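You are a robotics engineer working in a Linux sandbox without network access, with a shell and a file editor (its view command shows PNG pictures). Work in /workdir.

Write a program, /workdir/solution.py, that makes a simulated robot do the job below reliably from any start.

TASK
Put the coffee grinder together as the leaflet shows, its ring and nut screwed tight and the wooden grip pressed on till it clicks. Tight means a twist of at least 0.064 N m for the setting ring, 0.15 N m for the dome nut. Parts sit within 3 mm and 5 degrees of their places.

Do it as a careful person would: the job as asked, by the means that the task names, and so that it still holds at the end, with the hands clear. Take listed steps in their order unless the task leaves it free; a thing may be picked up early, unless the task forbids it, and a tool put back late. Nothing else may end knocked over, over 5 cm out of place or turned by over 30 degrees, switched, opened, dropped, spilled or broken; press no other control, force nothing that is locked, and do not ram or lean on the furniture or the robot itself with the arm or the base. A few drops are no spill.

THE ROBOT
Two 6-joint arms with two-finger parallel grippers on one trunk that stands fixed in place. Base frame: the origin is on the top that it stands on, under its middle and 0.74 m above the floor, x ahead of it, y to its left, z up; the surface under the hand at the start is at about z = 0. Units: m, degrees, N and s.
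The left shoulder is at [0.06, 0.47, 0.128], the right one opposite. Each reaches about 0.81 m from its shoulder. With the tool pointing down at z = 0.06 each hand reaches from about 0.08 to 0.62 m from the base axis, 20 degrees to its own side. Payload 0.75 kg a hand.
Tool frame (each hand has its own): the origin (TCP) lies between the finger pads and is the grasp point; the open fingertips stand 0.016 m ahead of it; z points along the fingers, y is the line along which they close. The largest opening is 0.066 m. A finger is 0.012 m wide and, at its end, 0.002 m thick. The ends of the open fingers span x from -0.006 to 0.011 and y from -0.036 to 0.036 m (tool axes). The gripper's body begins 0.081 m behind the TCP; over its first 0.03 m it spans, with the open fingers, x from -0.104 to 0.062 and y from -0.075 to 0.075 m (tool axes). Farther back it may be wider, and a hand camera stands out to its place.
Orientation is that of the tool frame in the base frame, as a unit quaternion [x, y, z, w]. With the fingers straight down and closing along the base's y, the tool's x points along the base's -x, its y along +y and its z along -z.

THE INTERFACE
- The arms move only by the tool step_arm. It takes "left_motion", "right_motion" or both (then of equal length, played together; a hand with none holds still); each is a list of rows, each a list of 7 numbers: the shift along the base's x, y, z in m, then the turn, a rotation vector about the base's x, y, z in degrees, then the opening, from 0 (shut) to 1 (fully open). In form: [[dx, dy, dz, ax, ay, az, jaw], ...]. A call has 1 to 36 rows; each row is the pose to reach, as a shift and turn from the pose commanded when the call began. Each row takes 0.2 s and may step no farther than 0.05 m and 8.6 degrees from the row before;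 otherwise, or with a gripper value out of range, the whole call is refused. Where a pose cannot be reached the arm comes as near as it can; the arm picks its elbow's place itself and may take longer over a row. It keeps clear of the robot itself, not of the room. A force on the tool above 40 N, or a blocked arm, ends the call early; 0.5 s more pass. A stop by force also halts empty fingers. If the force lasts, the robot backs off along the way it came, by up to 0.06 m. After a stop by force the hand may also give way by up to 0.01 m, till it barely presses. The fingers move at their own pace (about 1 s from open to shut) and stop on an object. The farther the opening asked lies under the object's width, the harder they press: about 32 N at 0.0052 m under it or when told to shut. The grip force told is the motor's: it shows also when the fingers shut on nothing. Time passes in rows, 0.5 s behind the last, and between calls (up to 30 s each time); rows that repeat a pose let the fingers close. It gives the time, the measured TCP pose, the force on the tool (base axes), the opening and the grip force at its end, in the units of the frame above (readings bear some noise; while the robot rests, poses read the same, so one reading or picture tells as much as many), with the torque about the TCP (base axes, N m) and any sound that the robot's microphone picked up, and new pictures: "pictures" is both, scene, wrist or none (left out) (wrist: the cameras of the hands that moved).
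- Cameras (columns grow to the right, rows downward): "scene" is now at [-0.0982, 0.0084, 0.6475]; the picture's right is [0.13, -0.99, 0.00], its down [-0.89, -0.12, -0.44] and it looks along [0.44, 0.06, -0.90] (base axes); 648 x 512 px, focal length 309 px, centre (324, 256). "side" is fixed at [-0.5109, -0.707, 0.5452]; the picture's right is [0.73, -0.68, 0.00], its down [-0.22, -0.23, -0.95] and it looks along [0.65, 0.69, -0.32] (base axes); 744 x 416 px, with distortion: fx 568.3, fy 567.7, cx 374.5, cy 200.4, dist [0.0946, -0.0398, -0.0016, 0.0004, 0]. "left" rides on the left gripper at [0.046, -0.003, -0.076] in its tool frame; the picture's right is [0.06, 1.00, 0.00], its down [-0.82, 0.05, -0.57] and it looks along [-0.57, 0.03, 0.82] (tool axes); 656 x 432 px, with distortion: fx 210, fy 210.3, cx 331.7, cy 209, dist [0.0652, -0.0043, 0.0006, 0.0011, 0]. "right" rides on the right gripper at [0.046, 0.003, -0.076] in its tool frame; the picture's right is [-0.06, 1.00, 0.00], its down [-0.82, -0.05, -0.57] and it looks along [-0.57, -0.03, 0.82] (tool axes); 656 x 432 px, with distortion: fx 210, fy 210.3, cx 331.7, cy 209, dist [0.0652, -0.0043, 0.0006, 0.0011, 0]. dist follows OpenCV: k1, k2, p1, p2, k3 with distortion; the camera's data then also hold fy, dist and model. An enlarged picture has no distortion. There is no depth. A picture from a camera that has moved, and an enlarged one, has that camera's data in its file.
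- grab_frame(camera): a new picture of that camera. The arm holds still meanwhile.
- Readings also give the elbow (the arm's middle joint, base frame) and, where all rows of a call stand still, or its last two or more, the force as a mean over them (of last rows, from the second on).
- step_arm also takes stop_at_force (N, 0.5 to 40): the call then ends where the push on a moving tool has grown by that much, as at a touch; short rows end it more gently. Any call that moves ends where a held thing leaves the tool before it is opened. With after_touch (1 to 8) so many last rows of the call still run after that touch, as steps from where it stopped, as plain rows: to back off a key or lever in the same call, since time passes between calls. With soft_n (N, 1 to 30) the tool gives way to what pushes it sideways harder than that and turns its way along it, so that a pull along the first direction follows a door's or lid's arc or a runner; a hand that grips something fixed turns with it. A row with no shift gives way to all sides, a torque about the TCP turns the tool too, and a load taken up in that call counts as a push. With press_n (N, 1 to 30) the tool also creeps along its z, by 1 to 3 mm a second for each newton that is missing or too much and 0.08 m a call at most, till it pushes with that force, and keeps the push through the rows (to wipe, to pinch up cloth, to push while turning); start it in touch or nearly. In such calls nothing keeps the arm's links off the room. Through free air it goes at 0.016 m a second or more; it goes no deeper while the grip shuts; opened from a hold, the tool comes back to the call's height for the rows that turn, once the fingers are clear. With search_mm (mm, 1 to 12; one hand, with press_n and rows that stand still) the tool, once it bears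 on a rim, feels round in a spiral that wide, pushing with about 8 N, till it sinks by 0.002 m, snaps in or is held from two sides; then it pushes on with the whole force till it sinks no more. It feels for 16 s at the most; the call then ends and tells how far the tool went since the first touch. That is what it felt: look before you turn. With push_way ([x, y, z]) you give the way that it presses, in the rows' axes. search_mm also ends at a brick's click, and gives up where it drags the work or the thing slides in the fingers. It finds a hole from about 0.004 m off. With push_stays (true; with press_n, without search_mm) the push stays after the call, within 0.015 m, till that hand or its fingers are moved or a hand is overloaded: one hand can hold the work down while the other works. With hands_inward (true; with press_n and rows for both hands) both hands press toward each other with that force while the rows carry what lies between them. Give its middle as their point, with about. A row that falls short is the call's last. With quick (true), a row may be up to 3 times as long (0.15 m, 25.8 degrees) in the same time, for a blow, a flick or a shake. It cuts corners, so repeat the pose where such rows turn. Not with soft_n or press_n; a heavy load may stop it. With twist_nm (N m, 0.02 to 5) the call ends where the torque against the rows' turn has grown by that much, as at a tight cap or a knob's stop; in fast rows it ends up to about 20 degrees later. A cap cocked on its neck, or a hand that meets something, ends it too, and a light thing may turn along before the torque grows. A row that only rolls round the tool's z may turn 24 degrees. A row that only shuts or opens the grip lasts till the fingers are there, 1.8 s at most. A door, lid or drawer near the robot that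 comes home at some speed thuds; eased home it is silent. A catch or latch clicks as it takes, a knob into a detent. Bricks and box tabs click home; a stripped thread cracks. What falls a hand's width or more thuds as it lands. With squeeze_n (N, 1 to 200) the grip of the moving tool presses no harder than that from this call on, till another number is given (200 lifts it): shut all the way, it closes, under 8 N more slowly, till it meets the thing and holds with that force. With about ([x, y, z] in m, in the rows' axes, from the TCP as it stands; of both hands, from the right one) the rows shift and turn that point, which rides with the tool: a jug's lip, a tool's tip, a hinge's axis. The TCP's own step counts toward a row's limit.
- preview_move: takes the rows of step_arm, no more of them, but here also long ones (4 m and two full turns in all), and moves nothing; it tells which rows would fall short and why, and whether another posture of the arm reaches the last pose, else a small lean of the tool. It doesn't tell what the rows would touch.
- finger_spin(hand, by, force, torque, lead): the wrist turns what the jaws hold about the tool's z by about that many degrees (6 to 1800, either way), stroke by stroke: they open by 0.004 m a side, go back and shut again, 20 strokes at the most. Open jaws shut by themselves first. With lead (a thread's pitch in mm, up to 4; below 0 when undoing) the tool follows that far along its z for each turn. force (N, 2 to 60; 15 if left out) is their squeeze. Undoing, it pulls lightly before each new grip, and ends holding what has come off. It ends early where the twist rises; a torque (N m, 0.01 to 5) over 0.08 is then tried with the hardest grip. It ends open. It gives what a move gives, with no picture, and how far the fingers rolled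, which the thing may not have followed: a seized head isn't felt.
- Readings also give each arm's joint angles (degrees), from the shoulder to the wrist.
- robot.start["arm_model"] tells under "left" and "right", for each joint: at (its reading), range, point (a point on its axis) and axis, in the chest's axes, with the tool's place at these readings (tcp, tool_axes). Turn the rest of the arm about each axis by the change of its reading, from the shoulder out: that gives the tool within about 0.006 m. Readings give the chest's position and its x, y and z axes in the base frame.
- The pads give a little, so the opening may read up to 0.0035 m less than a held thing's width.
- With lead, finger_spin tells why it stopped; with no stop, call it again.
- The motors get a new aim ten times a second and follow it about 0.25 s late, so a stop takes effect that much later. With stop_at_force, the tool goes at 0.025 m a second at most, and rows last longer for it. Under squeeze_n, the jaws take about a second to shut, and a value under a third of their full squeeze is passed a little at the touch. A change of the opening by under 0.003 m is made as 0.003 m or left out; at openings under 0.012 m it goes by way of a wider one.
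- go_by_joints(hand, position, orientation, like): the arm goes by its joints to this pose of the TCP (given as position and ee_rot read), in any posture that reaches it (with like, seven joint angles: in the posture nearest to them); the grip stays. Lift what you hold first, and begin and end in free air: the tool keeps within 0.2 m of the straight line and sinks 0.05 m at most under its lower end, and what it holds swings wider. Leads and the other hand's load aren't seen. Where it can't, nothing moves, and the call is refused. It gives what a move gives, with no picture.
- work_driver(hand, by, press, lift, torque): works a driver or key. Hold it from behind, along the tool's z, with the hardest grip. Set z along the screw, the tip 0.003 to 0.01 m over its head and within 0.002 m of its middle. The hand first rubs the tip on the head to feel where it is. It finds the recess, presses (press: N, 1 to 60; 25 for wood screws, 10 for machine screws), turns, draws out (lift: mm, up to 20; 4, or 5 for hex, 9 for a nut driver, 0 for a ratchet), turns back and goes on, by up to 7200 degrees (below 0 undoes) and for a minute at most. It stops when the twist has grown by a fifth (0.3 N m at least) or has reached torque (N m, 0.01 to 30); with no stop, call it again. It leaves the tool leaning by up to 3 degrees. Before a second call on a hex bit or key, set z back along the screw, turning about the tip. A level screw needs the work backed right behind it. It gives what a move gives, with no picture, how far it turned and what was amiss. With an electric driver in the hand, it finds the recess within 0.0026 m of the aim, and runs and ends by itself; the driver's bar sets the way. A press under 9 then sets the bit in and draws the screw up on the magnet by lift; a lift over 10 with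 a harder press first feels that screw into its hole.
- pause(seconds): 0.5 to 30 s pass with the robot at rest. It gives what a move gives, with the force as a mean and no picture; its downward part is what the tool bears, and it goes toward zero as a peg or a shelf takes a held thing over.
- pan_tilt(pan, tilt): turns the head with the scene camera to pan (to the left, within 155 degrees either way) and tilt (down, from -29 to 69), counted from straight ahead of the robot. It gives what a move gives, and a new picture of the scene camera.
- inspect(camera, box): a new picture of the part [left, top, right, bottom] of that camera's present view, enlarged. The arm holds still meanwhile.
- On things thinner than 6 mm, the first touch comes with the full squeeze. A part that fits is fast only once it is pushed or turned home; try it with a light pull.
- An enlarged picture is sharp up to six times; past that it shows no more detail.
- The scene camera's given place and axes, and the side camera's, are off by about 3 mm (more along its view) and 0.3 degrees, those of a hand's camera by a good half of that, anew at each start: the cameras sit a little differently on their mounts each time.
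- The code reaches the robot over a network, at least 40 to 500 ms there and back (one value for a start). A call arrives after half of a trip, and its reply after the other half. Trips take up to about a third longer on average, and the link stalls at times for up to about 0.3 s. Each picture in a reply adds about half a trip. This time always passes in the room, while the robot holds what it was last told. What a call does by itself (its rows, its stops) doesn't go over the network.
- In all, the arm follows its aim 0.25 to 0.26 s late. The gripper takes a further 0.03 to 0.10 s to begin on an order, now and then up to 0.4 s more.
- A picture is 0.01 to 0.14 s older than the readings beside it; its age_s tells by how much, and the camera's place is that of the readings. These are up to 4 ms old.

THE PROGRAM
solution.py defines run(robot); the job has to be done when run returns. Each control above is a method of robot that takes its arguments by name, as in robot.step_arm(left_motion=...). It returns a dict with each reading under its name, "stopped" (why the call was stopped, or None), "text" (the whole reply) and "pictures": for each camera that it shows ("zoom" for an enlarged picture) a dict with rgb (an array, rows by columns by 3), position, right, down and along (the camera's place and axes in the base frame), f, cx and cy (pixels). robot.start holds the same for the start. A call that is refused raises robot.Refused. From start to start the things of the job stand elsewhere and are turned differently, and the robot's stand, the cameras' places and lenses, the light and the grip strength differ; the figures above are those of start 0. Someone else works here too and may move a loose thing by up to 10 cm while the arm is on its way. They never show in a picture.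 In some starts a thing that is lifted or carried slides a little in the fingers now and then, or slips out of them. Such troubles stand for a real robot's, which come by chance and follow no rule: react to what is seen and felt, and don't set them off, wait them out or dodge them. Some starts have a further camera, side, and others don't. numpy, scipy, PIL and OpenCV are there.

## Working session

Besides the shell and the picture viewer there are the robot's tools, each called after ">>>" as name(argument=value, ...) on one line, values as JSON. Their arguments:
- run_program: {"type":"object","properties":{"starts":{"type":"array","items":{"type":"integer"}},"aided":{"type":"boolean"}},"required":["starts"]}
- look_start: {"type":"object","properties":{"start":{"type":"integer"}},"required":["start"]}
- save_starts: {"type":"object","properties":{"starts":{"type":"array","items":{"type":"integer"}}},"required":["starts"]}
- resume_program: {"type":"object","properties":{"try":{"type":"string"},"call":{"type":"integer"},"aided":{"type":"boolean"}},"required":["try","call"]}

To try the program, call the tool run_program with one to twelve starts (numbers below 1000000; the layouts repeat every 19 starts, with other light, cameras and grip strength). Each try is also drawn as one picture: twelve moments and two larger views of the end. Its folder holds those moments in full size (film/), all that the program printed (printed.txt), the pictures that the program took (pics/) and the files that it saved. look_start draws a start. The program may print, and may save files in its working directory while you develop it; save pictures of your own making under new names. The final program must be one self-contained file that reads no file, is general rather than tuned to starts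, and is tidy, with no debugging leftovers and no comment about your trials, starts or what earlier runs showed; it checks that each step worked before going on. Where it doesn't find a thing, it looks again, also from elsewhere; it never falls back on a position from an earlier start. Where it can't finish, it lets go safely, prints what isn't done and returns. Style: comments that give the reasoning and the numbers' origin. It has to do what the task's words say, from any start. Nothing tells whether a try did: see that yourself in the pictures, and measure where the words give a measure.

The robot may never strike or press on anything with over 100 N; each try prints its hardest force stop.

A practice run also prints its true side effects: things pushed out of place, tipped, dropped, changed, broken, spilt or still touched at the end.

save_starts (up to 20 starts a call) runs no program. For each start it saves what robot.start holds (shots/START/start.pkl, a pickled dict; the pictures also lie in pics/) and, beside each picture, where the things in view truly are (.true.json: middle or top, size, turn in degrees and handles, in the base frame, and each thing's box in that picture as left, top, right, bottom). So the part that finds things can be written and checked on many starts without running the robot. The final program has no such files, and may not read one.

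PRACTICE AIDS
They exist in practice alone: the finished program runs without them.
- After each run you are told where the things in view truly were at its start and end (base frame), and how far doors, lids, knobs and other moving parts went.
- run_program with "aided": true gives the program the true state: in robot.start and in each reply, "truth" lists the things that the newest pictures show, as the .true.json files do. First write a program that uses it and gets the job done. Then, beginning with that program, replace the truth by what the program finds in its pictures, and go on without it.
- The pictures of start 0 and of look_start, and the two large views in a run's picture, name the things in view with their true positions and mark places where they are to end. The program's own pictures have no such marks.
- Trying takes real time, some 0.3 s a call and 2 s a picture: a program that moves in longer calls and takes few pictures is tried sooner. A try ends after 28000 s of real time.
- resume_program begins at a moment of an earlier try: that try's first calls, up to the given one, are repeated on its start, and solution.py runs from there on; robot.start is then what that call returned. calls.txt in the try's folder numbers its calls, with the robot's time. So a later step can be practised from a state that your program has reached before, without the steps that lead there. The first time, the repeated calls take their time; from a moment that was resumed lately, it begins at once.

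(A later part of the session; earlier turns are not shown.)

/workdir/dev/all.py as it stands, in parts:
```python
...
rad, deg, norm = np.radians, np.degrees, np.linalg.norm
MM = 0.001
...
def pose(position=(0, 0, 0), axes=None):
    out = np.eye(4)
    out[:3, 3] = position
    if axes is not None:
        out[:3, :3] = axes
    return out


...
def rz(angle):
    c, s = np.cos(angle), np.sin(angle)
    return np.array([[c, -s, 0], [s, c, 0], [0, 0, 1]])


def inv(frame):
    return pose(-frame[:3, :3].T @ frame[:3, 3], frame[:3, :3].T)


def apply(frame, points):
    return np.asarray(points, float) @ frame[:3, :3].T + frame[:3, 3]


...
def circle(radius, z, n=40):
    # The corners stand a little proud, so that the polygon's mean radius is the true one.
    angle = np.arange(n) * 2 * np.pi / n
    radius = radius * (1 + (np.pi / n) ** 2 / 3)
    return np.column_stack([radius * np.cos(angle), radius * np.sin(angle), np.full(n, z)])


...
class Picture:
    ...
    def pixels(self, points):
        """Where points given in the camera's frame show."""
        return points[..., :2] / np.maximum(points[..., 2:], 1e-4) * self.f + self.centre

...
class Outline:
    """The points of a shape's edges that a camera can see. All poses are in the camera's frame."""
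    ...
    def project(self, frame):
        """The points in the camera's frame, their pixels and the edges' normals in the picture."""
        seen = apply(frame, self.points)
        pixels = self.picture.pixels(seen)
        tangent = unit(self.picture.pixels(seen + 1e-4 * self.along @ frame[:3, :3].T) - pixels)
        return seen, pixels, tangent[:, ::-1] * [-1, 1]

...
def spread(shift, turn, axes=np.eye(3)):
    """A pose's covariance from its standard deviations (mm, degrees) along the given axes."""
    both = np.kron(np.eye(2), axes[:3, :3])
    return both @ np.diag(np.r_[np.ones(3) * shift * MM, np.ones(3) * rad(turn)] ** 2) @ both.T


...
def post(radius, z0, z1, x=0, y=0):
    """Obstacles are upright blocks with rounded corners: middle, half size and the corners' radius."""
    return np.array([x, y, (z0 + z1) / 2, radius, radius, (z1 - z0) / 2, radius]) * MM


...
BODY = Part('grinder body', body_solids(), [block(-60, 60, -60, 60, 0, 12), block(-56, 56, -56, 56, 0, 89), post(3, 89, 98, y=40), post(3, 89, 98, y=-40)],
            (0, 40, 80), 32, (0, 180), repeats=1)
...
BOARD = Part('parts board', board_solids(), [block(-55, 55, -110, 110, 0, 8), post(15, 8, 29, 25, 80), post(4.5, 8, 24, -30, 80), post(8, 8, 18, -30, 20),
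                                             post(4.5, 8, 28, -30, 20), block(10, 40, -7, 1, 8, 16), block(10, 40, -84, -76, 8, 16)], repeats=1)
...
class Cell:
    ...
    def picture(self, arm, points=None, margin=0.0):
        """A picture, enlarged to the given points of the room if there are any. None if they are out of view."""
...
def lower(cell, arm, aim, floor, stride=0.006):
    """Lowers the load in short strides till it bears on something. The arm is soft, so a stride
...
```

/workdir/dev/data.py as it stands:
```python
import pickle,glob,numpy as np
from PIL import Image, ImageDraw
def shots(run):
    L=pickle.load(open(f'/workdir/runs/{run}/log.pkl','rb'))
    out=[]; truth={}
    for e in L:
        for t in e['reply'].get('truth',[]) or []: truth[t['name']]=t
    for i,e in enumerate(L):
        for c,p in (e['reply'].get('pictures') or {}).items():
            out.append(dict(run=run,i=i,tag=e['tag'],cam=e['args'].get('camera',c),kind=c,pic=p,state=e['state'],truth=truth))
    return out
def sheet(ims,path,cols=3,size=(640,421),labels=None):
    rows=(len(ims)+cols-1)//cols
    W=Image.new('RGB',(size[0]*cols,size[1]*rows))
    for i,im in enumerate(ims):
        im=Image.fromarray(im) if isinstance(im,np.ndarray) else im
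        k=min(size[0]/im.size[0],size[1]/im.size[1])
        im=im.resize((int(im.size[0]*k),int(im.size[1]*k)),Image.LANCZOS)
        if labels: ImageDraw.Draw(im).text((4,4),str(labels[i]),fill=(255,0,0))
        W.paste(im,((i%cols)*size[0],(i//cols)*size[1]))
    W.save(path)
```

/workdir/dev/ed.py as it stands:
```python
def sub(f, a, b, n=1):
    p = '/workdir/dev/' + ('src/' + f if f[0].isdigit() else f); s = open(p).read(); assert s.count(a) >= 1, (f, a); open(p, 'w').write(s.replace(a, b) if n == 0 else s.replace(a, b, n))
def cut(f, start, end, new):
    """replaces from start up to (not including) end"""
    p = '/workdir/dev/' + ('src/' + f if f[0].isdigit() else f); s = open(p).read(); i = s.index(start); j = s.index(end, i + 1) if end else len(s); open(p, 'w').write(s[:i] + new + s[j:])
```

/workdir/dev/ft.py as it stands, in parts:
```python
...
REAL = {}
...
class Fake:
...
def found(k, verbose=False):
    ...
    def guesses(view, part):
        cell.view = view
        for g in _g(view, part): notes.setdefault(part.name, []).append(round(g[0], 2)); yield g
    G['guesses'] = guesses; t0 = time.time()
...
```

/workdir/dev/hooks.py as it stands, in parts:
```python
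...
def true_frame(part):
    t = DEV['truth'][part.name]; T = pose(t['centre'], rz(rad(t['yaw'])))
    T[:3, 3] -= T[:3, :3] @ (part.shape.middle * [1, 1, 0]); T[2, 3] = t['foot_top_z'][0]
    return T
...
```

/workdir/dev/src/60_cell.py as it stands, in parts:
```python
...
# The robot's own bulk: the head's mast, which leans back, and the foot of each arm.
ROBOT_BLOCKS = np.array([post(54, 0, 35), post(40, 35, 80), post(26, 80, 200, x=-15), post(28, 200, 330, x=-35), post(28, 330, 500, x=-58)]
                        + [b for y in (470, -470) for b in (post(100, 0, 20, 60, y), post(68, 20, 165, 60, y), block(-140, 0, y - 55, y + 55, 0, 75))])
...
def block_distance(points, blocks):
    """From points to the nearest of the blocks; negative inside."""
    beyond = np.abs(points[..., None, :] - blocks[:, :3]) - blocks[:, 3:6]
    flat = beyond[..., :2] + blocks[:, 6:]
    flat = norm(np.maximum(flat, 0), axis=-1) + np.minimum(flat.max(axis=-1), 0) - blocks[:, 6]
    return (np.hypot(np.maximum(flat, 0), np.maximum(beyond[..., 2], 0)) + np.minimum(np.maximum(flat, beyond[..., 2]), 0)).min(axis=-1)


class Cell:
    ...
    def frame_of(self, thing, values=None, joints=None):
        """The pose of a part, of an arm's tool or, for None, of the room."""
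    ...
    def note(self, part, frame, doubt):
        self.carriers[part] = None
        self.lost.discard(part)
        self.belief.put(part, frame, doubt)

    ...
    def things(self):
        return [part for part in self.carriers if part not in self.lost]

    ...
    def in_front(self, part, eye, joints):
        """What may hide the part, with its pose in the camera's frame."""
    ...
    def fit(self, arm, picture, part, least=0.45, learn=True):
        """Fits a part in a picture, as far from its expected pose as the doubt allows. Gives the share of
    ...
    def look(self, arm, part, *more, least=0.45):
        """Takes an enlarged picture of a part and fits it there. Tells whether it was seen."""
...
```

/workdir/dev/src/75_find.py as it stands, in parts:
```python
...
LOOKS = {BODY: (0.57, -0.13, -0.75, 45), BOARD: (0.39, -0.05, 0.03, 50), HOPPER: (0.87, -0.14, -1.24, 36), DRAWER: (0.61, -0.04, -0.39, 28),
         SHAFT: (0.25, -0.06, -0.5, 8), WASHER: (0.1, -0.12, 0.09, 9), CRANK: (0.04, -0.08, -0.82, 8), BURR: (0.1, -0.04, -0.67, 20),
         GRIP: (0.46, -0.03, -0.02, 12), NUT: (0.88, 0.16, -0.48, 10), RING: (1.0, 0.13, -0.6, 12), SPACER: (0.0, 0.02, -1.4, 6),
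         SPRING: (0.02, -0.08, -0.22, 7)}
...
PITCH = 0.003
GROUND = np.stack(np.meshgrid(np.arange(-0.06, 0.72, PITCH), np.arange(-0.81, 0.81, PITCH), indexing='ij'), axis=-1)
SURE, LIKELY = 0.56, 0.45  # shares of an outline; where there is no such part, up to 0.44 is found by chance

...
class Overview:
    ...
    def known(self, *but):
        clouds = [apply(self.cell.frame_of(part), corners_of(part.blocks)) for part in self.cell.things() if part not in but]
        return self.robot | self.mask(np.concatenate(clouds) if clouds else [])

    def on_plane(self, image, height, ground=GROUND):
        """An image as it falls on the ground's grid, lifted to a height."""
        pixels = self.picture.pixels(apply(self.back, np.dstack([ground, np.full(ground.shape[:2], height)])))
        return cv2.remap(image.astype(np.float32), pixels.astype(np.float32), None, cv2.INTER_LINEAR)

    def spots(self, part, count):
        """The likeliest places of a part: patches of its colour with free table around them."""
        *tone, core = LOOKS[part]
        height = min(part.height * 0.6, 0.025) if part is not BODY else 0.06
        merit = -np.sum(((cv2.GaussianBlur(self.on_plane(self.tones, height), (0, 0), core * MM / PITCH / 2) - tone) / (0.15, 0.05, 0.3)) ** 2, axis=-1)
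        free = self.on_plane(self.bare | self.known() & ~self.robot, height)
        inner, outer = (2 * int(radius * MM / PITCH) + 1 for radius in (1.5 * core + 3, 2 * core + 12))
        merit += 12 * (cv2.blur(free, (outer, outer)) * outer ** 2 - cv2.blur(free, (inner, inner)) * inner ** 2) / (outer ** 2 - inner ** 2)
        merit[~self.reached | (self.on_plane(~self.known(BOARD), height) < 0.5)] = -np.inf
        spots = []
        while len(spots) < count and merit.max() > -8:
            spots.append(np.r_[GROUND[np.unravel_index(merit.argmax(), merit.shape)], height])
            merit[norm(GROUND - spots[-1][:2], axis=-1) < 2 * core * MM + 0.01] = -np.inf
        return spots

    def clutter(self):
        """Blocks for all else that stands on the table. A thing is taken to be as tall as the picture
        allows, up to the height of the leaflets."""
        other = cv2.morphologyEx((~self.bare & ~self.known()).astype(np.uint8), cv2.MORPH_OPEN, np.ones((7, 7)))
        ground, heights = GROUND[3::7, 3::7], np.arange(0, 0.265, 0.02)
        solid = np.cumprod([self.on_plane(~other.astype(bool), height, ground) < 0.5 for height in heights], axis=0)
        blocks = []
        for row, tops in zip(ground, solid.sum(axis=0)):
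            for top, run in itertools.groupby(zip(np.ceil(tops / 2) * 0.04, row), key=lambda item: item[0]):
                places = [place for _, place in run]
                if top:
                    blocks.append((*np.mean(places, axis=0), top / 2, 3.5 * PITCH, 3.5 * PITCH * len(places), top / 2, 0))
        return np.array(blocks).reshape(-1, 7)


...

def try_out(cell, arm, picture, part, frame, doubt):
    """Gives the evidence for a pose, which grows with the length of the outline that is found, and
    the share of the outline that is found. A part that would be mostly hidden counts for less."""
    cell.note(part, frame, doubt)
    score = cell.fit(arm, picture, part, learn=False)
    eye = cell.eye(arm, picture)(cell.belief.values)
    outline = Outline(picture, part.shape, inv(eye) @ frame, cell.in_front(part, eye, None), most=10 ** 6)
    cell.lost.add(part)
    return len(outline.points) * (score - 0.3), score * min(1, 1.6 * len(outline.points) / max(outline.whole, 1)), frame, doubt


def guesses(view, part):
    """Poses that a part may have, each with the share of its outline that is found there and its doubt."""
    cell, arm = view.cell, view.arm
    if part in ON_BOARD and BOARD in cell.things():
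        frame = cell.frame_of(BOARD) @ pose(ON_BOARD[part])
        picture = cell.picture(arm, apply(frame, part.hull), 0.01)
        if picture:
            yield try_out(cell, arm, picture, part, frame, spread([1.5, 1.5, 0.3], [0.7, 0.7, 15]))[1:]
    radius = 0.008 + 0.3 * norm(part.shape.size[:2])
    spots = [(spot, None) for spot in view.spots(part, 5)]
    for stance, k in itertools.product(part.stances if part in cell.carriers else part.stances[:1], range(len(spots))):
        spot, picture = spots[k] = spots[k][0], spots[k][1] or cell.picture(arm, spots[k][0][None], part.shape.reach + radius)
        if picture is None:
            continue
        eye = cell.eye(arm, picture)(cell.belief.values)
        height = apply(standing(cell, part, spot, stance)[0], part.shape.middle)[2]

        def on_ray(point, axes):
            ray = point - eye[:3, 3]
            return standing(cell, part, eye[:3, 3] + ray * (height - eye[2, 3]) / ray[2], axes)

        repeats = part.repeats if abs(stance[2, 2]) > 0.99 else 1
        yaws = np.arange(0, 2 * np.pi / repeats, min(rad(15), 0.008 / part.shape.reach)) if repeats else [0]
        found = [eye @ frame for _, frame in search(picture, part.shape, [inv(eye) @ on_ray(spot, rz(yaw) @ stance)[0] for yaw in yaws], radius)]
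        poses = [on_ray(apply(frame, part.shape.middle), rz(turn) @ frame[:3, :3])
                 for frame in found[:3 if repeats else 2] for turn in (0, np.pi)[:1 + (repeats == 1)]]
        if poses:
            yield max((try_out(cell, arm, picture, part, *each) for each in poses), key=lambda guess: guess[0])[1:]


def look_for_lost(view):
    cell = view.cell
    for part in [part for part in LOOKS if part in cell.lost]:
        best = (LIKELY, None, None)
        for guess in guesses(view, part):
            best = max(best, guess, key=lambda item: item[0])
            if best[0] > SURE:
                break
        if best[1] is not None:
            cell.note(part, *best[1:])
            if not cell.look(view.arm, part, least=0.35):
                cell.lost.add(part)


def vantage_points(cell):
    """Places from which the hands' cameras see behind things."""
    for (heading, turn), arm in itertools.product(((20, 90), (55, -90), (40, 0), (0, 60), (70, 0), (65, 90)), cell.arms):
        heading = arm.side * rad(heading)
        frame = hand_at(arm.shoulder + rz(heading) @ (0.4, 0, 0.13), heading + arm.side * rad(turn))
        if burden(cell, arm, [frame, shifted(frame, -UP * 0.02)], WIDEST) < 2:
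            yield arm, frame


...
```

View /workdir/pics/a.png

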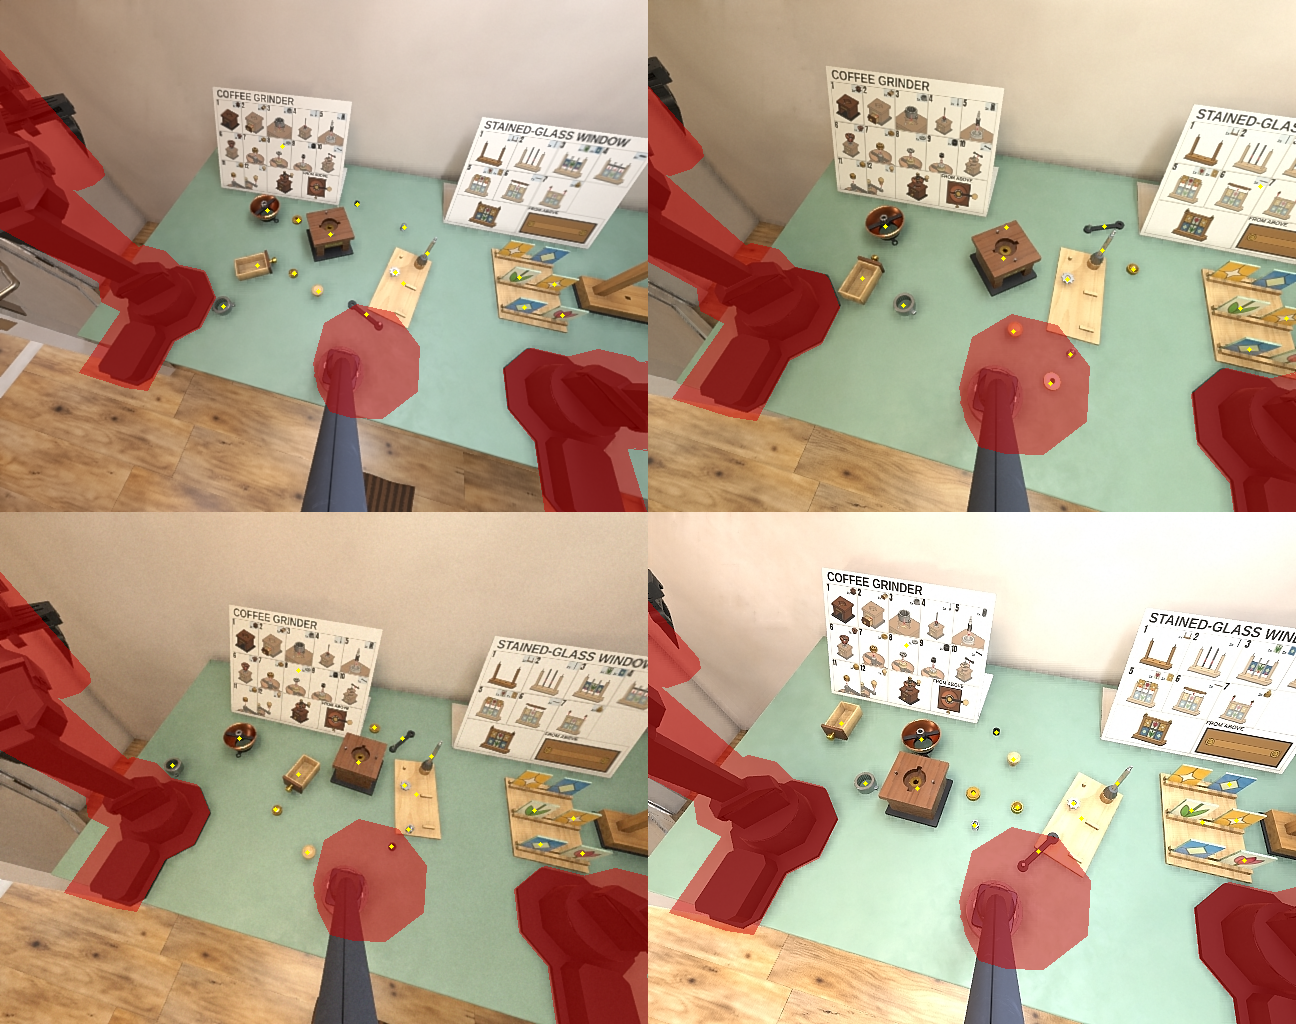

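```bash
cd /workdir/dev; cp -r src src_old_3; python3 - <<'E'
from ed import *
sub('60_cell.py', "post(28, 200, 330, x=-35), post(28, 330, 500, x=-58)]", "post(28, 200, 330, x=-45)]")
sub('75_find.py', "SURE, LIKELY = 0.56, 0.45  # shares of an outline; where there is no such part, up to 0.44 is found by chance",
    "SURE, LIKELY = 0.7, 0.55  # shares of an outline; by chance up to 0.45 of it is found, and more on a similar part")
sub('75_find.py', "free = self.on_plane(self.bare | self.known() & ~self.robot, height)", "free = self.on_plane(self.bare | self.known(), height)")
cut('75_find.py', "def try_out(", "def guesses(", '''def try_out(cell, arm, picture, part, frame, doubt):
    """Gives the evidence for a pose, which each edge that is found adds to and each missing one
    takes from, and the share of the outline that is found. A mostly hidden part counts for less."""
    cell.note(part, frame, doubt)
    score = cell.fit(arm, picture, part, learn=False)
    eye = cell.eye(arm, picture)(cell.belief.values)
    outline = Outline(picture, part.shape, inv(eye) @ frame, cell.in_front(part, eye, None), most=10 ** 6)
    cell.lost.add(part)
    return len(outline.points) * (score - LIKELY), score * min(1, 2 * len(outline.points) / max(outline.whole, 1)), frame, doubt


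def inside_another(cell, part, frame):
    middle = apply(frame, part.shape.middle)
    return any(block_distance(apply(inv(cell.frame_of(other)), middle), other.blocks[:3] if other is BOARD else other.blocks) < 0
               for other in cell.things())


''')
sub('75_find.py', "def guesses(view, part):", "def guesses(view, part, count):")
sub('75_find.py', "view.spots(part, 5)", "view.spots(part, count)")
sub('75_find.py', """            yield try_out(cell, arm, picture, part, frame, spread([1.5, 1.5, 0.3], [0.7, 0.7, 15]))[1:]
""", """            _, score, frame, doubt = try_out(cell, arm, picture, part, frame, spread([1.5, 1.5, 0.3], [0.7, 0.7, 15]))
            yield score + 0.1, frame, doubt
""")
sub('75_find.py', """        if poses:
            yield max((try_out(cell, arm, picture, part, *each) for each in poses), key=lambda guess: guess[0])[1:]
""", """        tried = [try_out(cell, arm, picture, part, *each) for each in poses if not inside_another(cell, part, each[0])]
        if tried:
            yield max(tried, key=lambda guess: guess[0])[1:]
""")
cut('75_find.py', "def look_for_lost(", "def vantage_points", '''def look_for_lost(view):
    """The plain cases come first, which leaves fewer places for the others."""
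    cell = view.cell
    for (count, least), part in itertools.product(((3, SURE), (7, LIKELY)), LOOKS):
        best = (least, None, None)
        for guess in guesses(view, part, count) if part in cell.lost else ():
            best = max(best, guess, key=lambda item: item[0])
            if best[0] > SURE:
                break
        if best[1] is not None:
            cell.note(part, *best[1:])
            if not cell.look(view.arm, part, least=0.35):
                cell.lost.add(part)


''')
sub('ft.py', "def guesses(view, part):", "def guesses(view, part, count):")
sub('ft.py', "_g(view, part)", "_g(view, part, count)")
E
python3 ft.py
```

```text
38 body87!![-3.  6. -0.]-180 boar27/80 hopp78 draw26/78 shaf84 wash77 cran38/31/87 burr72 grip82 nut83 ring83 spac85 spri83 | 30 pics 7s 218 blocks
the spacer and the setting ring and the ring burr cannot be found
40 body89!![ 5. -2. -0.]180 boar28/80 hopp86 draw25/81 shaf82 wash79 cran33/18/85 burr21/15/19/16/12/13/13/13 grip89 nut81 ring20/30/33/20/30/33/30/24/29 spac15/16/15/15/15/35/19 spri92 | 54 pics 9s 156 blocks
the spring cannot be found
43 body20/86 boar24/79 hopp78 draw19/79 shaf78 wash74 cran34/88 burr75 grip85 nut53/74 ring82 spac89 spri14/23/41/14/23/41/24/20/29 | 40 pics 8s 221 blocks
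45 body87!![ 1. -2. -0.]-180 boar28/78 hopp83 draw27/33/83 shaf83!![ 4. -5.  0.]6 wash71 cran34/22/23/34/22/22/88 burr84 grip38/38/73!![ 82. 150.   6.]0 nut94 ring86 spac90 spri88 | 38 pics 9s 208 blocks
47 body87 boar25/84!![-7. -7. -0.]-1 hopp73 draw21/84 shaf80!![-4. -9.  0.]-3 wash69/61/37/19/67/62/20/0/15/17/21 cran32/88 burr16/18/17/17/75 grip84 nut51/88!![-7. -8.  0.]0 ring80!![-4. -9. -0.]0 spac80!![-7. -8.  0.]0 spri34/85 | 47 pics 8s 223 blocks
48 body12/84!![ 2.  2. -0.]-180 boar20/19/83 hopp80 draw83 shaf6/16/19/75 wash39/20/10/71 cran19/19/85 burr16/84 grip88 nut46/92 ring79 spac82 spri26/10/72 | 46 pics 11s 214 blocks
50 body18/83 boar29/74!![-10.  -0.  -0.]-0 hopp80 draw24/80 shaf78 wash68/61/40/33/69/60/33/48/26/29/32/19!![-10.  -1.  -0.]-0 cran40/56/30/40/59/30/18/26/59!![ 2. -8. 12.]-2 burr79 grip27/32/30/27/23/63/27/90 nut57/93 ring85 spac89 spri33/84 | 63 pics 12s 201 blocks
53 body89 boar78 hopp87 draw24/27/78 shaf84 wash77 cran21/34/36/20/34/37/31/84!![-4. -2. 14.]-0 burr11/17/10/11/18/11/16/15/86 grip20/21/23/22/91 nut88 ring87 spac86 spri95 | 53 pics 9s 213 blocks
54 body92 boar24/75 hopp85 draw21/85 shaf85!![0. 5. 0.]-4 wash70 cran39/18/88!![-5.  9.  7.]1 burr22/21/21/18/83 grip35/88 nut83 ring78 spac89 spri29/29/28/29/30/24/28/97 | 45 pics 9s 181 blocks
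56 body18/86 boar22/78 hopp86 draw20/83 shaf84 wash77 cran90 burr13/19/13/17/12/81 grip83 nut95 ring84 spac91 spri92 | 37 pics 9s 227 blocks
```

```bash
cd /workdir/dev; cat > v1.py <<'E'
from ft import *
from data import sheet
ims=[]
for k in (40,43,53,48):
    cell=found(k); v=cell.view; G=REAL
    im=v.picture.rgb.copy(); im[v.bare]=im[v.bare]//2+np.array([0,0,100],np.uint8); im[v.robot]=im[v.robot]//2+np.array([100,0,0],np.uint8)
    cell.lost|=set(G['PARTS'][2:]) - {G['HOPPER'],G['SHAFT'],G['WASHER']}
    for n in ('BURR','SPACER','SPRING','RING','CRANK','GRIP'):
      for i,s in enumerate(v.spots(G[n],4)):
            u=v.picture.pixels(apply(v.back,s)).round().astype(int); cv2.circle(im,tuple(int(x) for x in u),2,(255,255,0),-1); cv2.putText(im,n[:3].lower()+str(i),tuple(int(x) for x in u+(3,'BSSRCG'.index(n[0])*0+('BURR','SPACER','SPRING','RING','CRANK','GRIP').index(n)*7-14)),0,0.33,(255,0,255))
    ims.append(im)
sheet(ims,'/workdir/pics/a.png',2,(900,711))
E
python3 v1.py
```

```text
the spacer and the setting ring and the ring burr cannot be found
the spring cannot be found
```

View /workdir/pics/a.png

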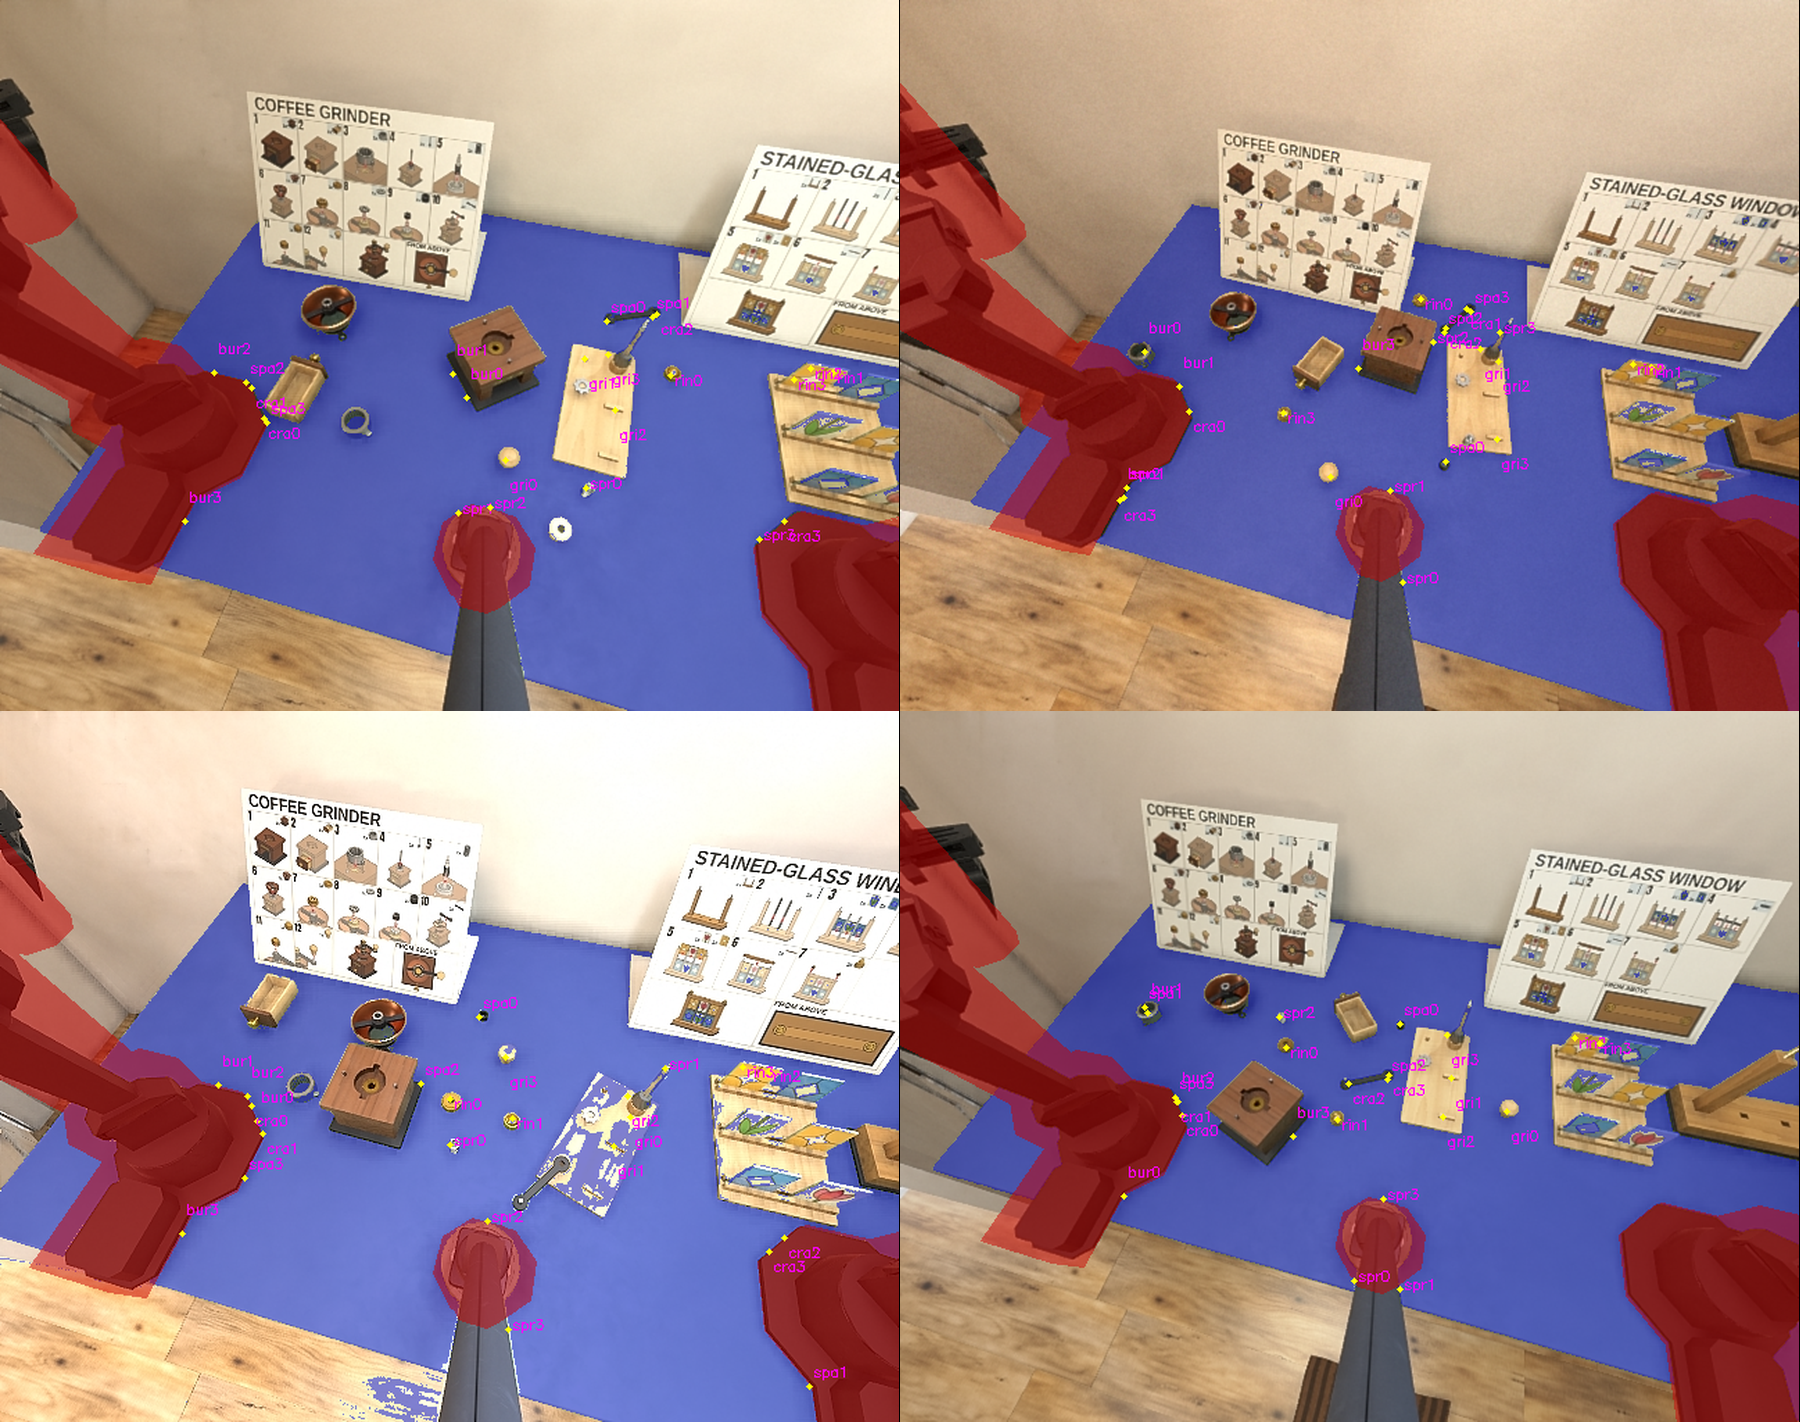

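```bash
cd /workdir/dev; python3 - <<'E'
from ed import *
cut('75_find.py', "    def spots(self", "    def clutter(", '''    def spots(self, part, count):
        """The likeliest places of a part: patches that nothing else explains, with free table around
        them. Colour only ranks them, since metal may glare."""
        *tone, core = LOOKS[part]
        height = min(part.height * 0.6, 0.025) if part is not BODY else 0.06
        known = cv2.dilate(self.known(BOARD).astype(np.uint8), np.ones((3, 3))) > 0
        if BOARD in self.cell.things():
            board = self.known() & ~known
            known |= board & (np.abs(self.tones - np.median(self.tones[board], axis=0)) < (0.15, 0.06, 0.25)).all(axis=-1)
        tones, odd = self.on_plane(self.tones * ~known[..., None], height), 1 - self.on_plane(self.bare | known, height)
        misfit = np.sum(((cv2.GaussianBlur(tones, (0, 0), core * MM / PITCH / 2) - tone) / (0.15, 0.05, 0.3)) ** 2, axis=-1)
        inner, outer = (2 * int(radius * MM / PITCH) + 1 for radius in (1.5 * core + 3, 2 * core + 12))
        around = (cv2.blur(odd, (outer, outer)) * outer ** 2 - cv2.blur(odd, (inner, inner)) * inner ** 2) / (outer ** 2 - inner ** 2)
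        merit = (cv2.GaussianBlur(odd, (0, 0), core * MM / PITCH / 2) - around - np.minimum(misfit, 12) / 24) * self.reached
        spots = []
        while len(spots) < count and merit.max() > 0.03:
            spots.append(np.r_[GROUND[np.unravel_index(merit.argmax(), merit.shape)], height])
            merit[norm(GROUND - spots[-1][:2], axis=-1) < 2 * core * MM + 0.01] = 0
        return spots

''')
E
python3 ft.py; cat > v2.py <<'E'
from ft import *
from data import sheet
ims=[];lab=[]
for k in (38,40,45,48,43,47,50,53,54,56):
    robot=Fake(k); G=REAL; cell=G['Cell'](robot); cell.head=G['Picture'](robot.d['base']).pose; B=G['BODY']
    F=true_frame(B,robot.d['truth'][B.name]); pic=cell.picture(None,apply(F,B.hull),0.01)
    r=[]
    for t in (0,np.pi):
        e,s,_,_=G['try_out'](cell,None,pic,B,F@pose(axes=rz(t)),spread([3,3,0.3],[0.15,0.15,3])); r.append(f'{s:.3f} n{e/(s-0.55):.0f}')
        if not t: fr=cell.last_fit[3]
    im=pic.rgb.copy(); o=G['Outline'](pic,B.shape,fr,(),step=8,most=3000)
    for u,v in np.round(o.project(fr)[1]).astype(int): im[v,u]=(255,0,255)
    ims.append(im); lab.append(f'{k} {r}')
print(*lab,sep='\n'); sheet(ims[:8],'/workdir/pics/a.png',4,(460,364),lab)
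E
python3 v2.py
```

```text
38 body86!![-4.  5. -0.]-180 boar81 hopp78 draw78 shaf83 wash77 cran87 burr71 grip85 nut51/83 ring84 spac84 spri83 | 27 pics 5s 218 blocks
the spacer cannot be found
40 body89!![ 0. -1. -0.]180 boar81 hopp85 draw80 shaf82 wash79 cran84 burr74!![-1. -0.  0.]16 grip87 nut82 ring24/92 spac9/70/8/9/8/20/32/26/28 spri91 | 35 pics 7s 156 blocks
43 body20/85!![-3. -4. -0.]180 boar78 hopp78 draw79 shaf78 wash74 cran88 burr77 grip85 nut50/75 ring79 spac87 spri96 | 28 pics 6s 221 blocks
the setting ring cannot be found
45 body87!![ 1. -4. -0.]180 boar77 hopp83 draw83 shaf81 wash72 cran88 burr83 grip86 nut94 ring28/31/26/27/31/26/31/36/35/29 spac90 spri89 | 34 pics 6s 208 blocks
47 body90 boar83 hopp73 draw84 shaf79 wash68/61/21/38/66/61/16/25/24/27/26/17 cran89 burr75 grip85 nut54/88 ring77 spac81 spri45/85 | 39 pics 7s 223 blocks
48 body83 boar84 hopp80 draw83 shaf76 wash67/60/40/24/71 cran85 burr85 grip88 nut42/90 ring80 spac79 spri73 | 31 pics 6s 214 blocks
50 body82 boar75 hopp79 draw78 shaf79!![-5. -2. -0.]6 wash66/62/30/47/66/59/32/47/27/28/26/18 cran55/57/21/55/57/57/32/28/32/41!![ 3. -7. 12.]-2 burr80 grip90 nut53/93 ring85 spac89 spri47/44/82 | 49 pics 10s 201 blocks
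53 body89 boar60/32/77 hopp87 draw78 shaf84 wash75 cran84!![-2. -1. 12.]0 burr85 grip90 nut58/89 ring89 spac90 spri93 | 29 pics 7s 213 blocks
54 body92 boar26/75 hopp86 draw84 shaf85 wash71 cran90 burr82 grip91 nut85 ring77 spac90 spri97 | 27 pics 6s 181 blocks
56 body87 boar79 hopp87 draw83 shaf84 wash76 cran89 burr80 grip88 nut56/95 ring85 spac92 spri92 | 27 pics 5s 227 blocks
38 ['0.851 n874', '0.840 n880']
40 ['0.887 n1139', '0.875 n1155']
45 ['0.867 n962', '0.857 n977']
48 ['0.856 n1044', '0.868 n1041']
43 ['0.768 n963', '0.773 n961']
47 ['0.813 n815', '0.791 n818']
50 ['0.831 n924', '0.821 n919']
53 ['0.893 n1223', '0.888 n1204']
54 ['0.930 n1054', '0.924 n1040']
56 ['0.869 n947', '0.865 n937']
```

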